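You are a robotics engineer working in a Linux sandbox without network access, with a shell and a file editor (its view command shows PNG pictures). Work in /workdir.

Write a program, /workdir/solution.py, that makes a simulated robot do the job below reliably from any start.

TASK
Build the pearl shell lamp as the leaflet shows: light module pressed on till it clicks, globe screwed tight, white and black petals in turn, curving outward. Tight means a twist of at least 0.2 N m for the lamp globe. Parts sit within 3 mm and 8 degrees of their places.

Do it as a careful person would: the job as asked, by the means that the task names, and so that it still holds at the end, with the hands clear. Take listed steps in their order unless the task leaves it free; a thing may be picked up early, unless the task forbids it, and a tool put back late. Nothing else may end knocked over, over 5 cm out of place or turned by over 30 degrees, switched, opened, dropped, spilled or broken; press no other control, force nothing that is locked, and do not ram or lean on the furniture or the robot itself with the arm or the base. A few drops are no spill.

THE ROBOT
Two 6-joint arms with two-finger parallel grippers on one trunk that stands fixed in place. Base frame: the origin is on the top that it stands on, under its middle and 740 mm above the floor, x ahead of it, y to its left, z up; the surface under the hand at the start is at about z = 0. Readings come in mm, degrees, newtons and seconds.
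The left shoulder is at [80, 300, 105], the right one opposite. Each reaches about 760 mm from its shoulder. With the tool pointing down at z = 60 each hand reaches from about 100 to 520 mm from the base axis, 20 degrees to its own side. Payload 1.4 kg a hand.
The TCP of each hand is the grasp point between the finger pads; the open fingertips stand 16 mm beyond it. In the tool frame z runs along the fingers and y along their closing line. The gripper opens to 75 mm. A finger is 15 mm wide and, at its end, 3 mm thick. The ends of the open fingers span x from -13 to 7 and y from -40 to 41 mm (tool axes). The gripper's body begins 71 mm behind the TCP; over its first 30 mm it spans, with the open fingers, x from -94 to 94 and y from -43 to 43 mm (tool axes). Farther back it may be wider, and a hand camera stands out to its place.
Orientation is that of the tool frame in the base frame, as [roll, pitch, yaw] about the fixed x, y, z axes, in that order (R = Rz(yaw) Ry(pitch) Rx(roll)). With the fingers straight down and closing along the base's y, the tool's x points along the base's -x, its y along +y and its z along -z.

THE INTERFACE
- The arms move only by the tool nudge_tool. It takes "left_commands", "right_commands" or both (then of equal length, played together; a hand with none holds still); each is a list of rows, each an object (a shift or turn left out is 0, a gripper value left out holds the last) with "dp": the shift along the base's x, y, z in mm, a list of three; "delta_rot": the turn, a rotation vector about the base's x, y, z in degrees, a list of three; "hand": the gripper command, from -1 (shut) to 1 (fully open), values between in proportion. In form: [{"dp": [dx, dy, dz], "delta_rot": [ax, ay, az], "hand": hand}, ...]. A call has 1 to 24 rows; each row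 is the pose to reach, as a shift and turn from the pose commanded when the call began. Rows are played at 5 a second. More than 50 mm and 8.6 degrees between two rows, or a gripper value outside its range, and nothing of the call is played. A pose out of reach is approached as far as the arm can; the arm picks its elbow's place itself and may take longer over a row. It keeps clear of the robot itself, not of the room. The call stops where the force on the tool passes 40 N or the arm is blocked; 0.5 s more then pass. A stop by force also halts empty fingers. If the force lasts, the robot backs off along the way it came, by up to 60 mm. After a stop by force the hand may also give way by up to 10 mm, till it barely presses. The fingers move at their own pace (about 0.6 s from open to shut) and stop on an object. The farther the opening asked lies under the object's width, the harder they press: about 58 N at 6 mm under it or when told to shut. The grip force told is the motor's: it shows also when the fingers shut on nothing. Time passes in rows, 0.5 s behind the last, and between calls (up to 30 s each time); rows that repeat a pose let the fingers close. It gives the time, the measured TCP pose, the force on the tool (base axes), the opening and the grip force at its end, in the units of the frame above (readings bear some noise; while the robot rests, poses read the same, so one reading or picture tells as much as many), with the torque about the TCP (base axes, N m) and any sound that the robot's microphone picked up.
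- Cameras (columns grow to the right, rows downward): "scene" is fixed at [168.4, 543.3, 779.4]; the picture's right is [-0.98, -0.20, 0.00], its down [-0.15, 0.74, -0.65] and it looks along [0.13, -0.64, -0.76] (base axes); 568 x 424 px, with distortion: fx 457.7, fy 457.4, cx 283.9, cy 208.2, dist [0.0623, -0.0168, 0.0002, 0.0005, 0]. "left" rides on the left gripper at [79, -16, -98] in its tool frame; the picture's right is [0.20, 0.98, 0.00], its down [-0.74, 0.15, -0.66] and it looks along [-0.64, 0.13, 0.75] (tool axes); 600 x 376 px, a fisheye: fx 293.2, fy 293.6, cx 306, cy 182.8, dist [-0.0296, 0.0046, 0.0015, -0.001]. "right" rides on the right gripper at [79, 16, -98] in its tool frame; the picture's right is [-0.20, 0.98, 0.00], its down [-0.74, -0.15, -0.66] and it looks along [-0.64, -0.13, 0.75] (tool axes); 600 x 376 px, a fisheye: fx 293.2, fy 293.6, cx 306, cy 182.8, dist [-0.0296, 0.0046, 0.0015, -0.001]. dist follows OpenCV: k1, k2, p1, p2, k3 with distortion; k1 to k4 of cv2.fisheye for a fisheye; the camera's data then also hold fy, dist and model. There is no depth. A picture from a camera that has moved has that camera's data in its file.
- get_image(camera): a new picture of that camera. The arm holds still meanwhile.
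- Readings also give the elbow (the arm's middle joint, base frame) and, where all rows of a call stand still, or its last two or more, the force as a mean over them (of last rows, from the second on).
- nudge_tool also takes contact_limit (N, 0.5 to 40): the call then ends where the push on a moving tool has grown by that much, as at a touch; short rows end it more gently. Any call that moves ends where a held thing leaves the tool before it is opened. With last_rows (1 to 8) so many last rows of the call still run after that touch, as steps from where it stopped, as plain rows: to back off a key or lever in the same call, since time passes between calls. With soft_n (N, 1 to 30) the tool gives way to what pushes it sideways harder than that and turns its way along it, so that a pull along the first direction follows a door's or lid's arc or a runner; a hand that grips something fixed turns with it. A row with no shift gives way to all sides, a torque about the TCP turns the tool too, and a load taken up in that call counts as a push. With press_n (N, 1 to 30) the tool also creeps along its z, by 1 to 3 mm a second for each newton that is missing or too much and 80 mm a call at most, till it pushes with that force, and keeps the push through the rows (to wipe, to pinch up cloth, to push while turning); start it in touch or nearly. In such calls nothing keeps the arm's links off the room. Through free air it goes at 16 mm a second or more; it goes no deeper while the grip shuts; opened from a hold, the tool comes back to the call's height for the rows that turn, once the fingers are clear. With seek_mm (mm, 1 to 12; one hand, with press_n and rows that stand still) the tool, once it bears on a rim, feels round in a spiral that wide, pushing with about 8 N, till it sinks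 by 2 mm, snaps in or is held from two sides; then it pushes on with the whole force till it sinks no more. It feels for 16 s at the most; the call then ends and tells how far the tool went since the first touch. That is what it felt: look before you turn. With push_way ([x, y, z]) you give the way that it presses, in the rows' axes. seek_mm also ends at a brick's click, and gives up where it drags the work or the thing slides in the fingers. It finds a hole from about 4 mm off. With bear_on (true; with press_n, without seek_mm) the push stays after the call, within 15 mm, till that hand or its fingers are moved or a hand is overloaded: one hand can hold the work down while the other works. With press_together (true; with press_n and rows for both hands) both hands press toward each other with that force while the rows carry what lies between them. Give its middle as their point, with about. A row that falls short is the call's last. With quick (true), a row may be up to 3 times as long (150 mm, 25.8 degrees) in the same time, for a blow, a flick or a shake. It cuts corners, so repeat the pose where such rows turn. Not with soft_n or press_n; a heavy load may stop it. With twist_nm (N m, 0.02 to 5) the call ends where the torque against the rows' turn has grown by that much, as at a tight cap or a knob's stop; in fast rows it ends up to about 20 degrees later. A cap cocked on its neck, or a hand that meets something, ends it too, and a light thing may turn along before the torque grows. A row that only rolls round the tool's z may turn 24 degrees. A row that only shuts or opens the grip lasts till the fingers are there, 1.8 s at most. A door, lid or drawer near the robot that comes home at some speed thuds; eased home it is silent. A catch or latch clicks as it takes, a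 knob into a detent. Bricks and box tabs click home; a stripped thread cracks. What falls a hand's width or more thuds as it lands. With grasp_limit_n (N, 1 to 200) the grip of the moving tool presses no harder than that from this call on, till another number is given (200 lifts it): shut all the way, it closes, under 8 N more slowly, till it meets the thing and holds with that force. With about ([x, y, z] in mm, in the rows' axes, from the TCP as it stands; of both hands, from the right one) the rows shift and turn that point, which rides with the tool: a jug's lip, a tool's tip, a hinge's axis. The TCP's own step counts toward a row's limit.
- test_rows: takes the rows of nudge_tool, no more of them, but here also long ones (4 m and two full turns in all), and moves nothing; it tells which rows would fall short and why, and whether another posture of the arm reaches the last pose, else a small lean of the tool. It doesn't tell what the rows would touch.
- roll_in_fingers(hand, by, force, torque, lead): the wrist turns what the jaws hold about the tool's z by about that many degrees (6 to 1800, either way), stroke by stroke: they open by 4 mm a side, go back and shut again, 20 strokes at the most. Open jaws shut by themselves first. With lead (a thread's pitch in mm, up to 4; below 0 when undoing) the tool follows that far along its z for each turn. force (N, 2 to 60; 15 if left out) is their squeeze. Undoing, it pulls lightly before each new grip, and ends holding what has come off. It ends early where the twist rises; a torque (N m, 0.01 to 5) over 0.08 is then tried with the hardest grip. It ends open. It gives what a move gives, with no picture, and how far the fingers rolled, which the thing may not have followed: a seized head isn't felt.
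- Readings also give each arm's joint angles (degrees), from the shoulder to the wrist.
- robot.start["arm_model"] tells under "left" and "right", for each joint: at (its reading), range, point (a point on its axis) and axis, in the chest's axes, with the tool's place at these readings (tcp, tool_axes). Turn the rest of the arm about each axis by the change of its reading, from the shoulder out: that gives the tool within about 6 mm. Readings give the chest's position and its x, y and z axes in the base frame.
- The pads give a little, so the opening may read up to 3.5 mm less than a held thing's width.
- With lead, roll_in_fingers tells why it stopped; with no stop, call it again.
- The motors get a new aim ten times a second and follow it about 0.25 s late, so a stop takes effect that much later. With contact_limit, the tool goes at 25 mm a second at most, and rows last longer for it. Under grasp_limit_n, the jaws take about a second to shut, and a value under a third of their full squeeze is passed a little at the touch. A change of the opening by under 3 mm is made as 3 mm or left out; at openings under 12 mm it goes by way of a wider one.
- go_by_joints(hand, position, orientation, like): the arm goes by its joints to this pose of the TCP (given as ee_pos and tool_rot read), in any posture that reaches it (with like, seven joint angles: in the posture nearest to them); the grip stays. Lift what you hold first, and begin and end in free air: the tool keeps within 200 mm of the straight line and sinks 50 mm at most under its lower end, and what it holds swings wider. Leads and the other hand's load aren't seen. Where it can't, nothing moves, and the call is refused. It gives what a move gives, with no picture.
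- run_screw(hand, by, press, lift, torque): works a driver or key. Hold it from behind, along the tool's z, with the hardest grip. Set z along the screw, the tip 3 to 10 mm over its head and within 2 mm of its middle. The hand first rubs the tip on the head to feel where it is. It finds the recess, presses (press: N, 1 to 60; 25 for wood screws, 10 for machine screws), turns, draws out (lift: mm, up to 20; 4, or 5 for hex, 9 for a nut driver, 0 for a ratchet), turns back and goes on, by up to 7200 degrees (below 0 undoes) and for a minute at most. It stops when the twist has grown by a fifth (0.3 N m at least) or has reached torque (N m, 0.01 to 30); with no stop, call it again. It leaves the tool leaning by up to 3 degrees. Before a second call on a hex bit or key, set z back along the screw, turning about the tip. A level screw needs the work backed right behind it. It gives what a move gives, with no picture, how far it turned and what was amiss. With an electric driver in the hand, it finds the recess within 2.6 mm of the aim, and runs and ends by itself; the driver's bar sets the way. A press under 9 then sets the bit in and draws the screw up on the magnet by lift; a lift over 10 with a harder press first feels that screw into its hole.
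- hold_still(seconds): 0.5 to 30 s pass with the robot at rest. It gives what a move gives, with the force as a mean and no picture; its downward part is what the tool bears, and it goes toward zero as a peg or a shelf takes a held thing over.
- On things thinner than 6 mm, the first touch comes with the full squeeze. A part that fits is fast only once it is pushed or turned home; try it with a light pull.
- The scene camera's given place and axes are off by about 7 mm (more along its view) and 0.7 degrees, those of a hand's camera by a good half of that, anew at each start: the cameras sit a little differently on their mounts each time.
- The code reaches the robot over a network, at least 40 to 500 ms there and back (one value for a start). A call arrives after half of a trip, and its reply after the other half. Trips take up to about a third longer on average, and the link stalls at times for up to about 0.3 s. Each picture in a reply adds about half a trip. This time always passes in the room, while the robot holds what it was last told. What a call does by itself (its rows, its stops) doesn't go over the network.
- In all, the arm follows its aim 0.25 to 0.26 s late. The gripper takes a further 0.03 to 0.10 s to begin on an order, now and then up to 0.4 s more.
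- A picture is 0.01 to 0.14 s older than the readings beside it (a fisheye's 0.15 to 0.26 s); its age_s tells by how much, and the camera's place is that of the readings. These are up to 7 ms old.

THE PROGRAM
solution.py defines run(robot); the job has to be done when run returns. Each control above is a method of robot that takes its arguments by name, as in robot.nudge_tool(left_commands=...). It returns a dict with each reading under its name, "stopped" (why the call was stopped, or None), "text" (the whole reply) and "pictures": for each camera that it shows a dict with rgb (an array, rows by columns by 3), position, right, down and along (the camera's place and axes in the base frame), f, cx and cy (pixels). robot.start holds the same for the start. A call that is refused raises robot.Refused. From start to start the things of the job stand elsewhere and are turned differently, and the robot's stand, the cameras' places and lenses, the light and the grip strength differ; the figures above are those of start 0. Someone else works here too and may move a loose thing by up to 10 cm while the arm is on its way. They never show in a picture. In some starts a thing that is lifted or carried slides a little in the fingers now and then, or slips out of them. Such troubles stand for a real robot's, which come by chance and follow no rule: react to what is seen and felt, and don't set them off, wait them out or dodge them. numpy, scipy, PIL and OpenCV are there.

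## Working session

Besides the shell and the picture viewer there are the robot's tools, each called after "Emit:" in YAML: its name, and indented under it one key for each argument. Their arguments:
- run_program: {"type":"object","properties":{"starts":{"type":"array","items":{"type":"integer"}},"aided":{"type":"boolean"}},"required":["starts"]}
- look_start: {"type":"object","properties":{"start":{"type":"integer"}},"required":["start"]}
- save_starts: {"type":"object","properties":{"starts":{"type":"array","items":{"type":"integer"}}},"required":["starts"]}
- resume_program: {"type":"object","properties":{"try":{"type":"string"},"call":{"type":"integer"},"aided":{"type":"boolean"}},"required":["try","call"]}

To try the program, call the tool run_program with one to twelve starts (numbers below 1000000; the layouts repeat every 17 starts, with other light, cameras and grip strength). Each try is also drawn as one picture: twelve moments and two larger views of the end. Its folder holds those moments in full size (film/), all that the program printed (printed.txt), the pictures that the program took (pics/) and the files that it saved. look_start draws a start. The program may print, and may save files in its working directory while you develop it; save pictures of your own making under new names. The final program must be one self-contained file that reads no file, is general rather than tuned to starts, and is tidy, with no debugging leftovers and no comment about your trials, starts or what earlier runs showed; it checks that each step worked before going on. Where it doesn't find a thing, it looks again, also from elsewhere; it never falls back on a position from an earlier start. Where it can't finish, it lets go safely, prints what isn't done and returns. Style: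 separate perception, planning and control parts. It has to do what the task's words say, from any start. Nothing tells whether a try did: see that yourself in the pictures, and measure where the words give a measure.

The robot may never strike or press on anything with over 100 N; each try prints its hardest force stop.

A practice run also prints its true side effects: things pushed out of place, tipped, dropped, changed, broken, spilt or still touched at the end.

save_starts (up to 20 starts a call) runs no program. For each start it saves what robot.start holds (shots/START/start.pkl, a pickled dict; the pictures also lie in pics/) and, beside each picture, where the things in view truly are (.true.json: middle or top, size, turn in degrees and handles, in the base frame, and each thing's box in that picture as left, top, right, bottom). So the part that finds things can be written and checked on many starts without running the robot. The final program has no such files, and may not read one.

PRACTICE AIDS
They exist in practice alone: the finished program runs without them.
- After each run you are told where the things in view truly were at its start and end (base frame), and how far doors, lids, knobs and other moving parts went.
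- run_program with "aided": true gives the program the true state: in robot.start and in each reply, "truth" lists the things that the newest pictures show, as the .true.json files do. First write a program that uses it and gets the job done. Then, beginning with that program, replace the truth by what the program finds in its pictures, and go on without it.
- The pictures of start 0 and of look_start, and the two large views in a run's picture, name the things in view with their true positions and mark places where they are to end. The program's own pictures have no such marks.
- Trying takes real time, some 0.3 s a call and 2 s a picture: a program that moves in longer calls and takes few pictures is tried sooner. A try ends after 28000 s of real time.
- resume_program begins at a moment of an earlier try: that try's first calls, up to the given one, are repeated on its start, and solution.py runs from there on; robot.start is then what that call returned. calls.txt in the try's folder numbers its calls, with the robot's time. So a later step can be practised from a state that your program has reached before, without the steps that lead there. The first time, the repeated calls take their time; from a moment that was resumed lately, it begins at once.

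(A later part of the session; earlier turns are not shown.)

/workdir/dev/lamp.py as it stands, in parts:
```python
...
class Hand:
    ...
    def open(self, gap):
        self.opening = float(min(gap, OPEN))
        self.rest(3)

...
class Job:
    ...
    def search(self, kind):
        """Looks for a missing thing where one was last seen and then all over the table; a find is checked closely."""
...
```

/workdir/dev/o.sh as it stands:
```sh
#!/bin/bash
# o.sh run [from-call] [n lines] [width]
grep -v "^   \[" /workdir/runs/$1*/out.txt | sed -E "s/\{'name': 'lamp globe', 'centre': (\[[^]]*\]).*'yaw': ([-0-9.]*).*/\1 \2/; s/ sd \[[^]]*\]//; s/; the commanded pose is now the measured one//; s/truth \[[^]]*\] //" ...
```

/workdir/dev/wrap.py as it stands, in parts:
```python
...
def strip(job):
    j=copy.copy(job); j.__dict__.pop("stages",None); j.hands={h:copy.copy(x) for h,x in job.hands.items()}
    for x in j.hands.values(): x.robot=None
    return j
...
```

```bash
cd /workdir; dev/py ev.py 2 062_start415:594,596,602,618 | head; dev/o.sh 062_start415 575 60 170
```

```text
[576 974s]  m60 h8  go -3.7,0.8,-3.5 at -1.5,4.7,4.6 r 22,14,-1 st -0.8,0.6,2.7 Fz 11 
[578 976s]  m71   go -3.7,0.3,6.6 at -7.6,2.1,9.0 r 20,17,-1 st -3.8,0.2,2.5 Fz -3 
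[580 977s]  m58 h8  go -3.7,0.3,6.6 at -5.1,1.0,6.8 r 20,15,-1 st 0.4,0.1,-0.0 Fz 3 
[582 980s]  m49 h8  go -3.7,-0.2,-3.5 at 0.9,1.6,0.7 r 21,14,0 st 0.4,0.1,0.2 Fz 6 
[584 983s]  m47 h8  go 1.9,1.1,-3.2 at 1.7,1.3,0.9 r 6,13,-0 st -0.5,-0.1,2.5 Fz 2 
[587 985s]  m52 h8  go 4.2,1.3,-2.5 at 2.3,1.4,0.9 r 7,14,-0 st -0.6,-0.6,2.8 Fz 7 
[590 988s]  m53 h8  go 4.8,1.4,-2.5 at 2.9,1.6,1.5 r 7,14,-0 st -0.5,-0.6,3.1 Fz 6 
[592 991s]  m41 h8  go 3.8,1.0,-6.1 at 3.1,1.7,-5.3 r -0,0,-0 st 0.7,0.9,0.3 Fz 2 
[594 993s]  m47 h8  go 1.8,1.0,-12.8 at 2.1,0.8,-9.2 r -1,0,0 st -0.3,-0.1,-0.4 Fz 3 
[596 995s]  m45 h8  go 1.2,0.5,-16.7 at -22.9,1.6,-6.5 r -2,19,-8 st -26.9,0.3,3.5 Fz 8 
[598 998s]  m49 h8  go -13.8,0.9,-16.7 at -28.7,2.7,-8.6 r -1,15,-8 st -22.6,1.2,0.3 Fz -4 
[600 1000s]  m50 h8  go -15.0,1.6,-18.8 at -8.4,0.9,-9.9 r -2,-1,2 st -0.7,-0.5,-0.3 Fz 3 
[602 1003s]  m43 h8  go -5.0,0.6,-20.1 at -39.4,5.0,-3.4 r -1,28,-12 st -38.9,2.3,8.1 Fz 12 
[602 1003s]   planted 3.4
[605 1007s]  m34 h8  go -3.7,11.0,6.6 at 43.9,12.1,18.2 r 19,-20,11 st 42.3,3.6,5.7 Fz 8 
Trying again: the right arm can't reach its goal.
[607 1010s] PASS cost 19.7 [385.3 -88.3 134. ]
[618 1031s]   take tilt 10 err [32.8 -3.9 18. ] dtilt 30.6
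Trying again: the left hand has missed the white petal.
[624 1044s] PASS cost 19.8 [341. 17.9 135.7]
[632 1060s]   take tilt 31 err [ 40.6 -10.5 -6.8] dtilt 3.9
Trying again: the left hand has missed the white petal.
[638 1072s] PASS cost 20.1 [237.2 12.3 194. ]
[646 1088s]   take tilt 16 err [31.4 -4.5 10.9] dtilt 22.6
Trying again: the left hand has missed the white petal.
[652 1099s] PASS cost 20.2 [284.6 111.1 196.1]
[660 1115s]   take tilt 31 err [24. 3.7 21.2] dtilt 37.3
Trying again: the left hand has missed the white petal.
[666 1126s] PASS cost 20.2 [367.5 -30.2 135.3]
[674 1140s]   take tilt 37 err [28.7 -4.7 11. ] dtilt 20.6
Trying again: the left hand has missed the white petal.
[680 1152s] PASS cost 20.3 [294.6 -16. 161.6]
[688 1167s]   take tilt 26 err [22.8 -0.2 21.4] dtilt 38.8
Trying again: the left hand has missed the white petal.
[694 1178s] PASS cost 20.4 [360.2 -6. 216.4]
[701 1191s]   take tilt 37 err [23. -2.8 22.2] dtilt 36.1
Trying again: the left hand has missed the white petal.
[707 1202s] PASS cost 20.5 [290.7 83. 157.6]
[715 1216s]   take tilt 42 err [26.3 0.3 16.1] dtilt 27.2
Trying again: the left hand has missed the white petal.
[721 1228s] PASS cost 20.6 [387.5 -50.1 185.5]
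[729 1242s]   take tilt 25 err [28.3 -1.7 12. ] dtilt 26.7
Trying again: the left hand has missed the white petal.
[735 1254s] PASS cost 20.6 [368.3 43.3 174.8]
[743 1270s]   take tilt 15 err [28.2 10. 24.1] dtilt 57.3
Trying again: the left hand has missed the white petal.
[749 1281s] PASS cost 20.6 [363.4 -90.3 127.3]
[757 1297s]   take tilt 9 err [ 34.9 -16.5 17. ] dtilt 46.6
Trying again: the left hand has missed the white petal.
[763 1308s] PASS cost 20.7 [372. -29.1 160.4]
[771 1325s]   take tilt 13 err [34.7 9.3 18.5] dtilt 49.9
Trying again: the left hand has missed the white petal.
[777 1336s] PASS cost 20.8 [323. -54.2 213.8]
[785 1351s]   take tilt 19 err [25.5 10.7 30.1] dtilt 62.2
Trying again: the left hand has missed the white petal.
[791 1362s] PASS cost 20.9 [266. 109.6 139.3]
[799 1378s]   take tilt 39 err [37. 13.8 -5.2] dtilt -15.6
Trying again: the left hand has missed the white petal.
[805 1390s] PASS cost 20.9 [384.9 -1.9 217.6]
[813 1406s]   take tilt 19 err [26.4 10.8 29.1] dtilt 61.3Traceback (most recent call last):
  File "/workdir/dev/ev.py", line 37, in <module>
    run,ns=a.split(':'); R=Run(run); ims+=[tile(R,int(n),k,(400,400) if k>1.1 else (int(600*k),int(376*k))) for n in ns.split(',')]
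                                           ~~~~^^^^^^^^^^^^^^^^^^^^^^^^^^^^^^^^^^^^^^^^^^^^^^^^^^^^^^^^^^^^
  File "/workdir/dev/ev.py", line 28, in tile
    v=R.view(n); it=[]
  File "/workdir/dev/ev.py", line 8, in view
    a,k,r=s.log[n]; h=k['camera']; p={**r['pic'],'rgb':cv2.imread(f'{s.dir}/v/{n}.png')[...,::-1].copy()}
                      ~^^^^^^^^^^
KeyError: 'camera'
```

```bash
cd /workdir; dev/py fol.py 3 062_start415:578,592,594,596,596r,602,602r,605 2>&1 | tail -3; dev/o.sh 062_start415 545 22 190
```

```text
[546 927s]   gap 3.6 slip [-1.9 -0. 1. -0. -0.2 -0. ]
[550 931s]   load other True 1 seen 0.67 q 0.94 step [-0.5 -0.9 -0.8 -0.4 -0.6 0.7] tilt 59 err [ 2. -0.1 0.8] dtilt -0.6
[551 936s] FITP right cost 3.1 [114. -11.3 26. ] az -141 down 49.6
[555 949s]   lamp True slots 3 seen 0.39 m 0.87 tilt 0 err [-1.9 -0.5 1.8] dtilt 1.0
[559 955s]  m68 h8 eye -123/25/245 s0.80  at -3.1,5.0,23.0 r 10,9,0 st 1.0,0.5,-1.9 Fz 2 err [ 0.3 -1.3 3. ] dtilt -0.1
[562 958s]  m64 h8   at 0.3,-0.9,10.6 r 21,15,0 st 3.5,-2.0,-0.3 Fz -1 
[567 965s]   lamp True slots 2 seen 0.70 m 0.79 tilt 0 err [3.3 0.1 3.7] dtilt 0.7
[567 965s]  m72 h8 eye -76/23/237 s0.91  at -0.0,-1.0,11.8 r 21,15,-1 st -0.4,-0.1,1.2 Fz -2 err [1. 1.5 3.7] dtilt 0.7
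[569 967s]  m57 h8  go -3.7,11.0,6.6 at -4.1,12.8,7.6 r 20,15,-1 st 0.1,-0.3,0.2 Fz 1 
[571 969s]  m60 h8  go -3.7,11.0,-3.5 at 0.9,14.2,5.9 r 21,13,-0 st -0.6,0.8,2.1 Fz 11 
[572 970s]   raise -0.5 of -3.0
[574 972s]  m70 h8  go -3.7,1.3,6.6 at -5.1,3.0,7.1 r 21,16,-1 st -1.3,0.7,1.8 Fz -3 
[576 974s]  m60 h8  go -3.7,0.8,-3.5 at -1.5,4.7,4.6 r 22,14,-1 st -0.8,0.6,2.7 Fz 11 
[578 976s]  m71   go -3.7,0.3,6.6 at -7.6,2.1,9.0 r 20,17,-1 st -3.8,0.2,2.5 Fz -3 
[580 977s]  m58 h8  go -3.7,0.3,6.6 at -5.1,1.0,6.8 r 20,15,-1 st 0.4,0.1,-0.0 Fz 3 
[582 980s]  m49 h8  go -3.7,-0.2,-3.5 at 0.9,1.6,0.7 r 21,14,0 st 0.4,0.1,0.2 Fz 6 
[584 983s]  m47 h8  go 1.9,1.1,-3.2 at 1.7,1.3,0.9 r 6,13,-0 st -0.5,-0.1,2.5 Fz 2 
[587 985s]  m52 h8  go 4.2,1.3,-2.5 at 2.3,1.4,0.9 r 7,14,-0 st -0.6,-0.6,2.8 Fz 7 
[590 988s]  m53 h8  go 4.8,1.4,-2.5 at 2.9,1.6,1.5 r 7,14,-0 st -0.5,-0.6,3.1 Fz 6 
[592 991s]  m41 h8  go 3.8,1.0,-6.1 at 3.1,1.7,-5.3 r -0,0,-0 st 0.7,0.9,0.3 Fz 2 
[594 993s]  m47 h8  go 1.8,1.0,-12.8 at 2.1,0.8,-9.2 r -1,0,0 st -0.3,-0.1,-0.4 Fz 3 
[596 995s]  m45 h8  go 1.2,0.5,-16.7 at -22.9,1.6,-6.5 r -2,19,-8 st -26.9,0.3,3.5 Fz 8 
```

View /workdir/view/a.png

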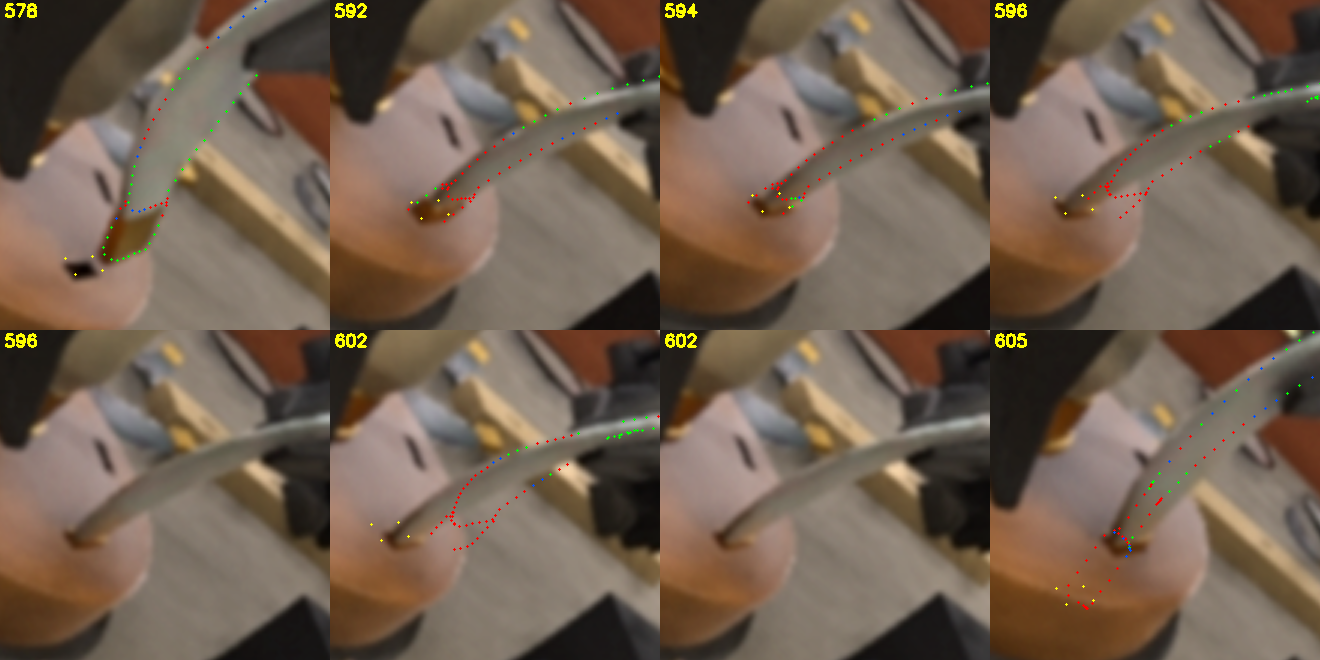

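```bash
cd /workdir; python3 - <<'E'
import glob,re
for f in sorted(glob.glob('runs/05[0256]*/out.txt')+glob.glob('runs/06*/out.txt')):
    for l in open(f):
        m=re.search(r' st (-?[\d.]+),(-?[\d.]+),(-?[\d.]+) ',l)
        if m:
            v=[float(x) for x in m.groups()]
            if sum(x*x for x in v)**.5>7.5: print(f.split('/')[1][:3],f.split('/')[1][-3:],re.sub(r' +',' ',l.strip())[:150])
E
```

```text
050 138 [77 152s] m49 h8 eye 100/45/230 s0.82 at -2.3,3.4,12.8 r 11,-8,-2 st -5.1,-1.8,-6.1 Fz -3 err [ 1.4 -0. 1.2] dtilt 0.2
052 155 [439 738s] m83 eye -124/24/273 s0.81 at 1.1,6.1,17.7 r 15,5,2 st 5.0,5.0,-3.5 Fz 2 err [-2. -0.1 0.4] dtilt 5.4
052 159 [501 986s] m51 h8 at -3.5,-4.5,8.9 r 19,-14,2 st -5.7,-5.4,0.3 Fz 2
052 159 [776 1488s] m86 eye 141/38/308 s0.71 at 10.1,0.8,24.0 r 11,-6,1 st 6.6,-1.6,3.7 Fz -3 err [-4. -2.1 0.4] dtilt 0.5
052 159 [849 1594s] m91 eye 137/41/313 s0.75 at 12.8,-0.2,26.4 r 11,-7,0 st 7.6,0.6,5.5 Fz -2 err [-2.9 -4.4 1.7] dtilt -0.4
052 161 [784 1375s] m90 eye -38/24/241 s0.82 at 5.1,-3.4,24.4 r 10,5,3 st 7.6,-4.9,2.1 Fz 0 err [3.5 3.1 1.8] dtilt 1.1
052 161 [1225 2049s] m76 eye -133/43/274 s0.86 at 7.6,7.2,26.6 r 14,-12,1 st 4.5,6.5,2.9 Fz 4 err [7.2 6.6 2.3] dtilt -0.1
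052 161 [1231 2058s] m79 eye 134/32/273 s0.83 at 9.5,-4.6,11.1 r 17,-18,2 st 6.3,-4.6,0.3 Fz -1 err [3. 4.4 2.2] dtilt 1.0
052 165 [500 845s] m66 h8 eye 125/24/310 s0.70 at 11.7,-6.7,24.1 r 9,-10,-1 st 8.3,-7.2,2.9 Fz -3 err [-0.3 -0.2 1.9] dtilt -0.6
052 168 [576 1005s] m95 eye -132/29/255 s0.78 at -10.1,-2.7,25.7 r 10,9,0 st -6.8,-3.7,3.8 Fz 1 err [-3. 2.3 2.8] dtilt 0.1
052 169 [265 572s] m73 eye -128/29/249 s0.81 at 3.6,4.9,14.8 r 13,6,1 st 7.6,3.4,-7.4 Fz -2 err [ 1.8 -0.7 0.3] dtilt 2.9
055 206 [386 686s] m62 h8 eye -121/28/287 s0.76 at -1.7,0.7,6.6 r 19,-14,0 st -6.3,-0.5,-5.3 Fz -1 err [-0.5 -2.2 1.8] dtilt -0.1
055 214 [593 1224s] m88 eye -134/30/292 s0.75 at -11.9,-3.3,19.7 r 10,8,-1 st -6.8,-6.6,-0.9 Fz -3 err [ 0.1 -1.2 3.8] dtilt 1.0
055 214 [795 1627s] m75 h8 at 3.9,4.8,18.3 r 21,-14,-0 st 0.8,5.0,6.4 Fz -4
055 218 [266 562s] m67 h8 eye -122/24/258 s0.86 at -9.2,-4.2,19.0 r 11,8,1 st -4.3,-5.8,-2.6 Fz 2 err [-0.5 4.1 -0.9] dtilt 0.5
055 218 [272 573s] m73 eye 129/29/248 s0.78 at 3.2,-1.8,12.5 r 20,14,-0 st 6.9,-3.7,3.1 Fz -2 err [-1.7 -1.9 1.6] dtilt 0.4
055 218 [551 1046s] m89 at -5.6,0.5,12.3 r 20,-14,-1 st -7.3,0.8,2.9 Fz 1
055 218 [635 1206s] m89 eye 136/30/338 s0.72 at 13.2,-0.4,26.4 r 11,-9,-0 st 7.8,-2.2,4.5 Fz 2 err [-1.8 -3.3 3.6] dtilt 1.9
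056 225 [262 543s] m58 h8 eye -56/24/257 s0.66 at -0.4,-3.6,17.9 r 9,6,0 st 5.9,-4.4,-3.0 Fz -3 err [-1.3 2.7 1.1] dtilt 0.3
056 225 [355 691s] m74 eye 135/30/249 s0.87 at -2.7,7.0,18.5 r 12,-7,0 st -7.2,5.2,-4.0 Fz -0 err [0.3 4.1 0.8] dtilt 1.5
056 226 [438 852s] m65 h8 eye 127/25/239 s0.86 at 10.3,4.2,29.6 r 12,-9,-2 st 3.6,4.3,8.7 Fz -2 err [-0.4 -0.5 1.7] dtilt 2.0
056 226 [510 978s] m75 eye -73/31/224 s0.81 at -8.1,1.7,28.1 r 10,8,-3 st -3.5,-2.6,6.8 Fz -1 err [-0.1 -1.8 1.1] dtilt 0.3
056 226 [793 1417s] m71 eye -91/34/303 s0.86 at -4.7,3.8,28.4 r 8,-6,1 st -5.4,0.6,6.4 Fz -2 err [ 2.9 -0.3 -0.5] dtilt -1.3
056 226 [931 1653s] m90 eye -129/35/347 s0.82 go 1.2,1.4,26.0 at -13.2,-3.4,24.6 r 12,8,2 st -9.1,-5.1,2.1 Fz 1 err [-10.6 5.9 2.8] dtilt 1.5
056 226 [958 1687s] m81 h8 go 4.0,0.8,-5.3 at 2.1,3.4,-2.1 r 8,16,-2 st -7.4,1.4,0.4 Fz -3
056 226 [961 1691s] m88 h8 go 4.6,3.4,-4.6 at 5.1,5.6,0.3 r 8,19,-3 st -10.9,1.6,1.4 Fz -5
056 226 [966 1700s] m72 h8 go -3.7,11.0,6.6 at -17.8,11.0,14.2 r 19,26,-3 st -14.8,-0.5,5.2 Fz -3
056 227 [733 1334s] m89 eye 135/36/308 s0.73 at 12.3,-2.3,23.2 r 10,-9,-1 st 7.1,-2.8,2.8 Fz 0 err [-0.4 -1.1 0.3] dtilt 0.5
056 230 [262 529s] m79 eye -124/28/253 s0.71 at -10.5,4.6,27.7 r 11,10,2 st -4.6,2.4,6.4 Fz -2 err [2. 1.8 2.7] dtilt 0.8
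056 230 [349 659s] m63 h8 at 7.5,1.2,16.9 r 20,14,1 st 7.0,1.4,2.8 Fz -4
056 230 [677 1167s] m94 eye 130/34/298 s0.79 at 6.7,5.9,26.6 r 11,-9,0 st 3.9,2.9,6.4 Fz -2 err [2.7 6.5 0.7] dtilt 1.8
056 230 [751 1279s] m88 eye -132/38/263 s0.87 at -5.2,-3.1,26.1 r 12,-7,-0 st -8.9,-2.7,4.6 Fz -3 err [-0.5 1.7 3.4] dtilt -0.1
056 232 [414 940s] m39 h8 eye -115/25/296 s0.74 at -5.9,-1.7,6.1 r 19,-13,1 st -10.6,-1.9,-3.6 Fz -2 err [ 1.3 -1. 1.6] dtilt 0.1
056 233 [503 884s] m74 eye 125/24/309 s0.66 at 12.5,-4.8,26.2 r 10,-10,-1 st 7.4,-4.8,3.7 Fz -4 err [-1.1 -1.2 2.1] dtilt 1.0
056 234 [439 783s] m87 eye -39/35/243 s0.75 go -4.8,0.9,18.3 at -11.7,8.1,24.8 r 11,8,0 st -8.2,5.5,0.9 Fz -4 err [-8.2 -1.1 3.9] dtilt 0.2
056 234 [445 790s] m33 h8 eye 12/40/209 s0.93 at -5.5,1.8,11.2 r 19,19,-0 st -7.4,-3.2,-2.4 Fz -2 err [-9.2 1.6 4.3] dtilt 1.7
056 234 [635 1050s] m90 eye -127/29/329 s0.81 at -12.9,-5.3,24.1 r 11,8,2 st -8.8,-6.3,2.8 Fz -3 err [-7.4 -1.1 2.3] dtilt 2.1
056 234 [765 1234s] m91 at 1.9,-3.9,12.1 r 19,15,-0 st 6.1,-5.1,1.4 Fz -2
062 413 [694 1140s] m96 eye -133/34/348 s0.76 at -10.5,2.6,27.0 r 10,9,2 st -6.5,0.6,6.5 Fz -3 err [-0.7 3.4 0.1] dtilt 1.7
062 414 [769 1403s] m87 eye 136/35/306 s0.75 at 14.8,-2.6,25.0 r 10,-9,0 st 7.5,-3.3,3.3 Fz 0 err [ 2.5 -0.5 1.1] dtilt 1.4
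062 415 [496 836s] m60 h8 go -6.2,3.0,-3.2 at -8.5,3.7,5.2 r 20,21,-2 st -7.9,-0.4,2.6 Fz 8
062 415 [596 995s] m45 h8 go 1.2,0.5,-16.7 at -22.9,1.6,-6.5 r -2,19,-8 st -26.9,0.3,3.5 Fz 8
062 415 [598 998s] m49 h8 go -13.8,0.9,-16.7 at -28.7,2.7,-8.6 r -1,15,-8 st -22.6,1.2,0.3 Fz -4
062 415 [602 1003s] m43 h8 go -5.0,0.6,-20.1 at -39.4,5.0,-3.4 r -1,28,-12 st -38.9,2.3,8.1 Fz 12
062 415 [605 1007s] m34 h8 go -3.7,11.0,6.6 at 43.9,12.1,18.2 r 19,-20,11 st 42.3,3.6,5.7 Fz 8
062 416 [786 1431s] m64 h8 go 3.7,1.3,6.6 at 9.6,5.9,10.7 r 21,-18,2 st 8.8,1.4,3.4 Fz 0
062 416 [1157 2056s] m90 h8 eye 135/32/274 s0.89 at -1.7,6.6,17.4 r 10,-9,0 st -7.6,7.1,-1.1 Fz 2 err [10.4 6.4 -2.7] dtilt -0.6
062 417 [656 1194s] m73 eye -131/38/265 s0.85 at -1.0,-2.8,23.4 r 11,-7,1 st -7.0,-1.8,2.9 Fz -1 err [1.8 3.4 1.6] dtilt 0.5
062 417 [674 1219s] m52 h8 go 3.7,1.3,6.6 at 9.0,5.7,8.6 r 21,-20,1 st 7.5,1.7,2.4 Fz -1
062 417 [680 1226s] m63 h8 go 3.7,0.3,6.6 at -30.3,6.2,13.9 r 21,17,-11 st -35.5,4.9,8.4 Fz 1
062 417 [698 1270s] m78 eye -131/38/264 s0.86 go -34.9,3.7,33.2 at -4.2,-4.4,24.4 r 9,-6,-0 st -9.7,-4.8,3.4 Fz -0 err [1.8 3.9 1.6] dtilt 0.6
062 417 [700 1272s] m78 go -26.2,7.6,14.4 at -2.3,7.7,5.4 r 20,-14,-0 st -4.7,7.6,-4.9 Fz 0
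062 417 [752 1338s] m54 h8 go 3.7,0.8,-5.5 at 22.8,0.7,12.1 r 19,-38,4 st 24.3,-2.4,8.2 Fz 8
062 417 [758 1345s] m42 h8 go 3.7,2.0,-5.5 at 28.3,-3.1,8.8 r 14,-45,7 st 29.2,-5.9,8.4 Fz 6
062 417 [760 1347s] m42 h8 go 5.2,0.1,6.6 at 25.8,-4.0,14.8 r 17,-34,5 st 21.3,-3.0,10.8 Fz -4
062 417 [764 1353s] m35 h8 go 5.2,-0.4,-5.5 at 13.1,2.6,15.1 r 18,-36,5 st 18.3,-2.0,4.7 Fz 7
062 417 [766 1356s] m42 h8 go 3.7,-0.7,6.6 at 14.6,0.9,17.0 r 19,-35,3 st 16.4,-2.0,4.7 Fz -2
062 417 [768 1358s] m59 h8 go 3.7,-0.7,6.6 at -40.3,1.8,48.0 r 26,26,-9 st -35.2,0.1,7.8 Fz 27
062 417 [810 1447s] m50 h8 eye 134/33/314 s0.63 at 60.9,0.2,47.3 r 6,-50,14 st 56.4,0.2,27.8 Fz 0 err [-1. -1. -4.3] dtilt -6.0
062 417 [872 1576s] m73 h8 eye -131/38/267 s0.78 at 18.9,-1.7,8.4 r 19,-18,1 st 15.1,-0.1,5.4 Fz 0 err [-1.1 -2.5 1.6] dtilt 1.4
062 417 [1069 1958s] m74 eye 140/37/208 s0.85 go 8.0,-2.3,20.8 at -0.2,3.9,15.3 r 11,-6,7 st -7.3,2.2,-1.5 Fz -3 err [ 6.8 6.8 -0.4] dtilt -1.3
062 418 [350 777s] m58 h8 eye 134/32/222 s0.82 at -8.3,-1.7,13.6 r 12,8,-1 st -2.5,-1.2,-8.5 Fz 0 err [ 4. -1.5 -1.2] dtilt 0.3
062 418 [374 817s] m54 h8 go 3.0,1.1,-12.8 at -20.7,6.1,-3.6 r 0,17,-8 st -24.5,4.5,8.1 Fz 0
062 418 [410 881s] m33 h8 eye -129/25/238 s0.54 at -33.5,-3.3,35.8 r 7,30,-10 st -32.3,-1.0,14.3 Fz 1 err [ 6.2 8.7 14.9] dtilt 16.5
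062 418 [413 886s] m31 h8 at 7.1,-11.1,2.8 r 14,9,8 st 9.7,-11.5,-10.7 Fz 4
062 418 [417 896s] m39 h8 eye 134/33/221 s0.50 at 12.0,-10.4,9.4 r 17,8,9 st 4.9,0.8,6.6 Fz 2 err [-3.7 0.1 8.9] dtilt -4.8
062 418 [442 946s] m37 h8 eye -129/25/240 s0.69 go -6.0,-6.7,28.5 at -9.9,-8.0,23.5 r 10,7,-0 st -5.0,-5.9,0.1 Fz 0 err [-1.9 4.8 7.7] dtilt -4.1
062 418 [463 992s] m38 h8 go -5.8,-6.6,29.0 at -12.3,-9.9,28.0 r 5,11,-1 st -6.3,-6.9,3.8 Fz 0
062 418 [466 997s] m24 h8 go 0.6,0.3,12.6 at -30.0,1.4,18.5 r 22,40,-2 st -25.1,2.1,7.6 Fz -1
062 418 [469 1001s] m71 h8 eye -74/36/250 s0.85 at 11.7,7.7,2.9 r 26,5,-5 st 41.7,6.3,-15.6 Fz -0 err [ 4.2 -5. 2.5] dtilt -2.2
062 418 [480 1017s] m72 go -3.7,0.8,-7.5 at -5.0,1.2,2.8 r 21,17,-1 st -6.7,1.5,3.1 Fz 8
062 418 [497 1042s] m73 go 4.9,1.1,-26.4 at 12.0,2.7,-8.9 r -0,-2,-2 st 4.1,5.2,4.0 Fz 9
062 418 [649 1363s] m90 eye -134/31/295 s0.76 at -12.1,-3.1,20.5 r 10,8,-0 st -5.2,-5.8,-2.0 Fz -2 err [ 1.9 -1.5 4.7] dtilt 0.1
062 418 [817 1705s] m71 eye -15/38/239 s0.94 at 9.4,8.0,12.3 r 11,-11,2 st 6.1,3.8,-6.0 Fz -3 err [ 2. -0.6 -1. ] dtilt 0.5
062 418 [820 1709s] m65 h8 at 4.5,5.4,17.9 r 21,-15,0 st 0.7,5.4,6.7 Fz -2
062 420 [432 780s] m60 h8 go -3.7,1.3,6.6 at -36.3,-0.2,29.4 r 16,46,-8 st -31.7,-2.3,22.8 Fz -4
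062 420 [444 808s] m75 h8 eye -137/33/256 s0.81 go -9.3,-1.7,25.3 at 13.9,8.5,19.3 r 19,-9,9 st 14.3,9.0,-2.7 Fz 1 err [-4.4 4.6 -2.8] dtilt 1.6
062 420 [447 812s] m64 h8 go -20.5,-9.1,24.1 at 8.0,-10.3,13.2 r 17,12,3 st 9.9,-10.7,3.2 Fz -2
062 420 [514 933s] m58 h8 eye 124/24/310 s0.76 at 10.5,-2.9,25.7 r 11,-9,-1 st 5.9,-3.8,3.0 Fz 0 err [-0.4 0.6 1.8] dtilt 0.8
062 420 [595 1075s] m79 eye -132/25/199 s0.81 at -1.8,3.7,10.8 r 21,14,1 st 7.1,1.0,3.1 Fz -2 err [-1.6 0.5 1. ] dtilt -2.1
062 420 [762 1355s] m95 eye 132/38/274 s0.73 at 3.2,2.4,25.7 r 10,8,0 st 4.6,2.1,5.8 Fz -2 err [-0.1 4. 0.9] dtilt 1.0
062 421 [292 696s] m80 eye 17/32/228 s0.89 at 0.8,6.7,18.3 r 12,5,0 st 5.0,4.7,-5.1 Fz 3 err [-0.5 -0.1 0.8] dtilt 1.7
062 421 [360 834s] m85 go 3.4,-1.3,12.3 at 3.3,2.8,12.1 r 19,15,0 st 7.9,4.2,3.4 Fz 1
062 421 [899 1939s] m90 eye 135/33/350 s0.78 at 11.5,-1.7,20.9 r 11,-8,-1 st 6.2,-4.5,0.1 Fz 2 err [0.9 0.8 2. ] dtilt 1.6
062 422 [682 1469s] m85 eye 135/30/341 s0.73 at 12.1,-0.7,24.8 r 11,-9,-1 st 7.9,-2.1,4.5 Fz 0 err [-1.2 -3.6 1.9] dtilt 1.3
```

```bash
cd /workdir; dev/o.sh 062_start417 640 130 165
```

```text
[641 1163s]   take tilt 28 err [ 0.5 -6.3 -3.3] dtilt -0.9
[644 1169s]   gap 3.8 slip [-3.1 -0. 0.8 -0. -0.2 0. ]
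[648 1174s]   load other True 1 seen 0.66 q 1.00 step [-1.3 0.2 -1.3 0.8 1.3 -0.6] tilt 28 err [ 1.4 -4.7 -3.5] dtilt -0.1
[649 1178s] FITP right cost 3.2 [438.1 125.2 26. ] az -14 down 61.8
[653 1187s]   lamp True slots 1 seen 0.64 m 0.92 tilt 0 err [ 0.8 0.4 -1. ] dtilt 0.5
[656 1194s]  m73  eye -131/38/265 s0.85  at -1.0,-2.8,23.4 r 11,-7,1 st -7.0,-1.8,2.9 Fz -1 err [1.8 3.4 1.6] dtilt 0.5
[658 1196s]  m73    at 1.2,3.3,8.9 r 20,-14,0 st -2.0,3.0,-1.9 Fz -4 
[663 1207s]   lamp True slots 1 seen 0.21 m 0.72 tilt 0 err [ 0.6 -1. 0.7] dtilt 0.4
[663 1207s]  m71  eye 78/27/232 s0.97  at 4.2,0.7,11.8 r 19,-15,1 st 3.0,-2.7,3.0 Fz -2 err [0.8 3.8 1.7] dtilt 0.6
[665 1209s]  m59 h8  go 3.7,11.0,6.6 at 8.6,1.7,2.9 r 18,-15,1 st -0.6,-1.6,-0.4 Fz 5 
[667 1211s]  m60 h8  go 3.7,11.0,6.6 at 4.1,11.5,7.2 r 20,-15,-0 st 0.2,-0.4,0.2 Fz 2 
[669 1214s]  m61 h8  go 3.7,11.0,-5.0 at 3.1,13.2,3.1 r 20,-14,-1 st 0.9,1.8,1.0 Fz 9 
[670 1216s]   raise -0.1 of -0.5
[672 1217s]  m50 h8  go 3.7,1.3,6.6 at 0.5,2.4,-0.5 r 20,-15,1 st -2.3,-0.5,-4.7 Fz 3 
[674 1219s]  m52 h8  go 3.7,1.3,6.6 at 9.0,5.7,8.6 r 21,-20,1 st 7.5,1.7,2.4 Fz -1 
[676 1222s]  m48 h8  go 3.7,0.8,-5.0 at 6.0,5.2,1.7 r 20,-16,-2 st 2.0,1.6,2.0 Fz 2 
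[678 1224s]  m63 h8  go 3.7,0.3,6.6 at 3.6,3.9,10.4 r 20,-15,-0 st 1.6,1.5,1.5 Fz -3 
[680 1226s]  m63 h8  go 3.7,0.3,6.6 at -30.3,6.2,13.9 r 21,17,-11 st -35.5,4.9,8.4 Fz 1 
Trying again: the right arm can't reach its goal.
[682 1229s] PASS cost 20.1 [ 345.7 -119.9 172.3]
Trying again: the black petal has swung in the fingers.
[690 1250s] FITP right cost 3.8 [438.1 125.2 26. ] az -14 down 65.1
[695 1262s]   lamp True slots 1 seen 0.63 m 0.91 tilt 0 err [ 0.7 -0.1 -0.6] dtilt 0.5
[698 1270s]  m78  eye -131/38/264 s0.86 go -34.9,3.7,33.2 at -4.2,-4.4,24.4 r 9,-6,-0 st -9.7,-4.8,3.4 Fz -0 err [1.8 3.9 1.6] dtilt 0.6
[700 1272s]  m78   go -26.2,7.6,14.4 at -2.3,7.7,5.4 r 20,-14,-0 st -4.7,7.6,-4.9 Fz 0 
[705 1283s]   lamp True slots 1 seen 0.27 m 0.91 tilt 0 err [-0.4 -2. -0.5] dtilt 0.8
[705 1283s]  m66 h8 eye 87/25/215 s0.95  at 0.7,4.3,8.1 r 20,-14,-0 st 3.0,-3.3,2.7 Fz -1 err [ 3.4 6.4 -0.7] dtilt 0.4
[707 1285s]  m66 h8  go 3.7,11.0,6.6 at 3.3,10.5,6.3 r 20,-15,0 st 0.1,-1.4,-0.3 Fz -1 
[709 1288s]  m76   go 3.7,11.0,-5.3 at 2.5,9.1,-2.6 r 19,-14,-0 st -0.3,0.6,-1.1 Fz 10 
[711 1290s]  m74   go 3.7,11.0,-9.3 at 1.3,9.8,-2.7 r 20,-14,0 st -0.2,0.7,-0.4 Fz 8 
[712 1292s]   raise 0.9 of 4.0
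[714 1294s]  m50 h8  go 3.7,1.3,6.6 at 5.6,0.6,7.4 r 18,-15,0 st 1.6,0.3,3.2 Fz 2 
[716 1296s]  m49 h8  go 3.7,0.8,-5.3 at -0.8,0.7,5.9 r 19,-13,-1 st -0.4,0.0,2.3 Fz 9 
[718 1298s]  m49 h8  go 3.7,2.3,6.6 at 3.9,1.6,8.0 r 20,-15,-0 st 0.6,-0.6,1.1 Fz -2 
[720 1301s]  m47 h8  go 3.7,1.8,-5.3 at -1.7,1.3,6.4 r 19,-13,0 st 0.4,0.1,3.0 Fz 9 
[722 1303s]  m47 h8  go 5.2,0.1,6.6 at 2.4,1.2,8.3 r 20,-14,0 st 0.4,0.7,0.7 Fz -2 
[724 1305s]  m50 h8  go 5.2,0.1,6.6 at 3.2,0.9,9.0 r 20,-15,0 st 0.5,-0.1,0.8 Fz 2 
[726 1308s]  m53 h8  go 5.2,-0.4,-5.3 at 0.0,1.1,8.6 r 20,-14,-0 st 0.4,-0.3,3.1 Fz 10 
[728 1310s]  m46 h8  go 3.7,3.1,6.6 at 3.1,2.3,7.0 r 20,-14,-0 st -0.5,-0.8,-0.6 Fz -2 
[730 1313s]  m43 h8  go 3.7,2.6,-5.3 at -2.3,3.3,5.9 r 20,-13,-0 st 0.4,0.5,2.0 Fz 6 
[732 1315s]  m45 h8  go 6.2,-0.7,6.6 at 0.8,1.7,6.6 r 20,-14,-1 st -0.6,0.9,-0.7 Fz -2 
[734 1317s]  m43 h8  go 6.2,-0.7,6.6 at 9.7,-0.9,6.5 r 20,-15,-0 st 0.3,1.1,1.0 Fz -2 
[736 1320s]  m49 h8  go 6.2,-1.2,-5.3 at 4.6,-0.0,6.2 r 20,-14,0 st 0.6,0.9,3.7 Fz 9 
[736 1320s]   planted 0.
[739 1323s]  m62 h8  go 3.7,11.0,6.6 at 9.0,7.9,3.8 r 19,-17,0 st 3.3,-2.8,-2.3 Fz -2 
[741 1325s]  m61 h8  go 3.7,11.0,6.6 at 6.7,8.0,3.9 r 19,-16,0 st -0.1,-1.4,-0.2 Fz 1 
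[743 1328s]  m58 h8  go 3.7,11.0,-5.5 at 1.6,8.0,-1.0 r 20,-14,-0 st -0.8,0.1,-0.3 Fz 8 
[745 1330s]  m56 h8  go 3.7,11.0,-9.5 at 0.5,8.6,-2.0 r 20,-14,-0 st -0.5,-0.4,0.4 Fz 8 
[746 1332s]   raise 1.9 of 4.0
[748 1333s]  m42 h8  go 3.7,1.3,6.6 at 7.9,3.1,6.1 r 20,-16,0 st 2.8,2.6,2.1 Fz 1 
[750 1335s]  m52 h8  go 3.7,1.3,6.6 at 6.4,3.0,9.3 r 20,-16,0 st 1.3,1.4,2.7 Fz 2 
[752 1338s]  m54 h8  go 3.7,0.8,-5.5 at 22.8,0.7,12.1 r 19,-38,4 st 24.3,-2.4,8.2 Fz 8 
[754 1340s]  m47 h8  go 3.7,2.5,6.6 at 3.2,3.5,9.1 r 21,-15,0 st 0.7,0.3,0.8 Fz -3 
[756 1342s]  m42 h8  go 3.7,2.5,6.6 at 4.9,3.6,9.1 r 20,-16,0 st 0.5,-0.1,0.7 Fz 2 
[758 1345s]  m42 h8  go 3.7,2.0,-5.5 at 28.3,-3.1,8.8 r 14,-45,7 st 29.2,-5.9,8.4 Fz 6 
[760 1347s]  m42 h8  go 5.2,0.1,6.6 at 25.8,-4.0,14.8 r 17,-34,5 st 21.3,-3.0,10.8 Fz -4 
[762 1350s]  m30 h8  go 5.2,0.1,6.6 at 6.0,0.2,15.1 r 17,-17,1 st 1.4,0.4,6.8 Fz 1 
[764 1353s]  m35 h8  go 5.2,-0.4,-5.5 at 13.1,2.6,15.1 r 18,-36,5 st 18.3,-2.0,4.7 Fz 7 
[766 1356s]  m42 h8  go 3.7,-0.7,6.6 at 14.6,0.9,17.0 r 19,-35,3 st 16.4,-2.0,4.7 Fz -2 
[768 1358s]  m59 h8  go 3.7,-0.7,6.6 at -40.3,1.8,48.0 r 26,26,-9 st -35.2,0.1,7.8 Fz 27 
[770 1363s] MISS m21 h8  go 3.7,-1.2,-5.5 at 10.8,3.6,-9.0 r 21,-17,-1 st 0.0,0.0,0.0 Fz 0 
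[772 1367s] MISS m11 h8  go 9.8,3.1,-14.4 at 10.1,3.2,-13.1 r 8,-13,-0 st 0.0,0.0,0.0 Fz 6 
[774 1370s] MISS m13 h8  go 6.0,1.9,-19.6 at -10.0,-0.4,2.0 r 0,4,-0 st 0.0,0.0,0.0 Fz 15 
[774 1370s]   planted -2.
Trying again: the black petal has not gone in well.
[777 1375s] FITP right cost 5.6 [438.1 125.2 26. ] az -14 down 73.8
[782 1386s]   lamp False slots 0 seen 0.25 m 0.30 
[786 1393s]   lamp True slots 0 seen 0.63 m 0.74 tilt 0 err [ 0.2 -0.5 -2.1] dtilt 1.0
Trying again: the lamp had to be looked for.
[787 1394s] PASS cost 20.1 [ 290.4 -118.2 161.6]
[796 1416s]   take tilt 148 err [ 18.2 10. -14.3] dtilt -36.2
Trying again: the left hand has missed the black petal.
[802 1428s] FITP right cost 5.0 [455.2 125.4 26. ] az -13 down 73.8
[807 1439s]   lamp True slots 0 seen 0.34 m 0.85 tilt 0 err [ 0.7 -2.7 -0.4] dtilt 0.5
[810 1447s]  m50 h8 eye 134/33/314 s0.63  at 60.9,0.2,47.3 r 6,-50,14 st 56.4,0.2,27.8 Fz 0 err [-1. -1. -4.3] dtilt -6.0
Trying again: the right arm stopped: stopped in row 9 (right hand): the force on the tool passed its limit at 43 N (the readings are from after the stop).
[813 1453s] PASS cost 20.2 [291.7 -99.6 137.4]
Trying again: the black petal has swung in the fingers.
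[821 1473s] PASS cost 20.4 [319.4 -7.8 153. ]
[829 1490s]   take tilt 122 err [ 1.6 0.3 -0.4] dtilt -0.6
[832 1497s]   gap 15.5 slip [-0.4 -0. 0.5 -0. -0.1 -0. ]
[836 1502s]   load other True 1 seen 0.92 q 0.74 step [-0.1 -1.2 0.9 -1.7 0. -0.9] tilt 120 err [1.5 0.3 0.3] dtilt -0.5
[837 1502s]   load own True 1 seen 0.57 q 1.00 step [-0.1 1.1 0.9 -0.3 0.6 -0.6] tilt 120 err [0.6 0.6 1.2] dtilt -1.0
[839 1509s] PASS cost 10.5 [319.4 -7.8 153. ]
[842 1513s]   load own True 1 seen 0.56 q 1.00 step [-0.1 0.3 0.1 0.6 0. -0.2] tilt 96 err [0.3 2.7 1.3] dtilt -1.4
[848 1526s]   take tilt 96 err [1.6 0.1 0.8] dtilt 0.6
[851 1531s]   gap 3.8 slip [-0.9 -0. -0.4 0. -0.3 0. ]
[855 1536s]   load other True 1 seen 0.70 q 0.97 step [-2. 0.6 0.5 0.3 1.4 -0.1] tilt 96 err [0.3 0.6 0.3] dtilt -0.3
[856 1540s] FITP right cost 8.0 [455.2 125.4 26. ] az -13 down 61.4
[861 1554s]   lamp True slots 1 seen 0.26 m 0.81 tilt 0 err [ 1.3 -0.9 -0.3] dtilt 0.2
[864 1562s]  m78 h8 eye 94/31/260 s0.44  at 2.2,-3.0,15.9 r 12,-7,-3 st -3.3,-4.6,-2.4 Fz -2 err [-1.2 3.6 -2.7] dtilt 0.1
[867 1565s]  m56 h8   at 3.8,-1.6,3.0 r 20,-16,-1 st -4.5,-0.1,-1.3 Fz 1 
[872 1576s]   lamp True slots 0 seen 0.63 m 0.91 tilt 0 err [ 0.9 0.4 -0.7] dtilt 0.3
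[872 1576s]  m73 h8 eye -131/38/267 s0.78  at 18.9,-1.7,8.4 r 19,-18,1 st 15.1,-0.1,5.4 Fz 0 err [-1.1 -2.5 1.6] dtilt 1.4
[874 1579s]  m84   go 3.7,11.0,6.6 at 2.5,14.1,5.0 r 21,-14,-0 st -2.2,0.9,-1.0 Fz -1 
Trying again: the right arm can't reach its goal.
[875 1580s] PASS cost 20.2 [230. -14.4 197.4]
[884 1600s]   take tilt 89 err [0. 2.3 2.6] dtilt 2.0
[887 1607s]   gap 15.3 slip [-0.4 -0. 0.5 0. -0.3 0. ]
[891 1612s]   load other True 1 seen 0.92 q 0.74 step [ 0. -2.1 0.1 -3.2 -0.5 -0.8] tilt 89 err [0.2 2.7 3. ] dtilt -0.2
[892 1612s]   load own True 1 seen 0.57 q 1.00 step [ 0.2 -0. 0.3 0.2 0.2 0.5] tilt 89 err [0.2 2.4 2.6] dtilt -0.2
[894 1619s] PASS cost 10.9 [319.4 -7.8 153. ]
[897 1622s]   load own True 1 seen 0.55 q 1.00 step [-0. 0.1 0.1 0.1 0.1 0.3] tilt 95 err [0.2 1.8 1.5] dtilt -0.5
[903 1635s]   take tilt 95 err [0.5 0.9 2.5] dtilt 1.2
[906 1640s]   gap 3.8 slip [-0.3 -0. -0.4 -0. -0.4 0. ]
[910 1645s]   load other True 1 seen 0.71 q 0.95 step [-1.6 0.8 0.2 0.5 1.2 -0.1] tilt 96 err [-0.3 1.9 0.5] dtilt -0.5
[911 1648s] FITP right cost 10.4 [455.2 125.4 26. ] az -13 down 61.7
[916 1662s]   lamp True slots 0 seen 0.34 m 0.85 tilt 0 err [ 1.8 -3.3 0. ] dtilt 0.5
[919 1669s]  m92  eye 135/33/320 s0.82 go 8.5,-3.1,21.6 at 11.8,1.9,19.5 r 12,-9,-2 st 6.1,-1.2,2.2 Fz -2 err [ 0.9 -3.9 1.7] dtilt 1.2
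[922 1673s]  m90   go 2.7,-1.7,7.0 at 4.1,2.2,11.6 r 21,-16,-0 st -0.5,0.1,-0.1 Fz -3 
[925 1676s]   lamp False slots 0 seen 0.25 m 0.83 
[931 1689s]   lamp True slots 0 seen 0.61 m 0.79 tilt 0 err [ 0.5 -0.9 -2.6] dtilt 0.5
Trying again: the lamp had to be looked for.
[933 1692s] PASS cost 20.1 [230. -14.4 197.4]
[942 1714s]   take tilt 90 err [-0.9 2.1 2.8] dtilt 1.3
[945 1720s]   gap 15.3 slip [-1.2 -0. 0.9 -0. -0.3 0. ]
[949 1725s]   load other True 8 seen 0.79 q 0.76 step [ 0.1 -1.4 0.3 -2.3 -0.6 -0.8] tilt 90 err [-0.2 2.3 2.7] dtilt -0.2
[950 1725s]   load own True 1 seen 0.57 q 1.00 step [ 0.2 0.5 -0.2 0. 0.1 0.5] tilt 90 err [-0.4 2.7 2.7] dtilt -0.3
[952 1733s] PASS cost 11.3 [319.4 -7.8 153. ]
[955 1736s]   load own True 1 seen 0.57 q 1.00 step [-0. 0.1 -0. -0. 0.1 0.3] tilt 95 err [-0.8 1.3 1.7] dtilt 0.1
[961 1749s]   take tilt 95 err [1. 0. 2.3] dtilt 1.7
[964 1755s]   gap 3.8 slip [ 0.1 -0. -1.7 0. -0.3 0. ]
[968 1760s]   load other True 1 seen 0.72 q 0.95 step [-1.6 0.7 0.4 0.3 0.9 0.1] tilt 96 err [0.2 1.2 1.2] dtilt 0.1
[969 1763s] FITP right cost 9.5 [455.8 126.2 26. ] az -13 down 61.9
[974 1776s]   lamp True slots 0 seen 0.35 m 0.83 tilt 0 err [ 2.1 -3.1 0.1] dtilt 0.4
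[977 1784s]  m95   go 6.2,-2.6,21.0 at 10.3,0.6,17.8 r 12,-9,-2 st 4.6,-1.4,0.7 Fz 3 
[980 1788s]  m84   go 1.9,-1.1,7.8 at 2.7,-1.5,5.8 r 20,-15,-0 st -1.2,-1.5,0.3 Fz -1 
[983 1791s]   lamp False slots 0 seen 0.26 m 0.82 
[989 1804s]   lamp True slots 0 seen 0.61 m 0.77 tilt 0 err [ 1.1 -1.3 -3.6] dtilt 0.8
Trying again: the lamp had to be looked for.
```

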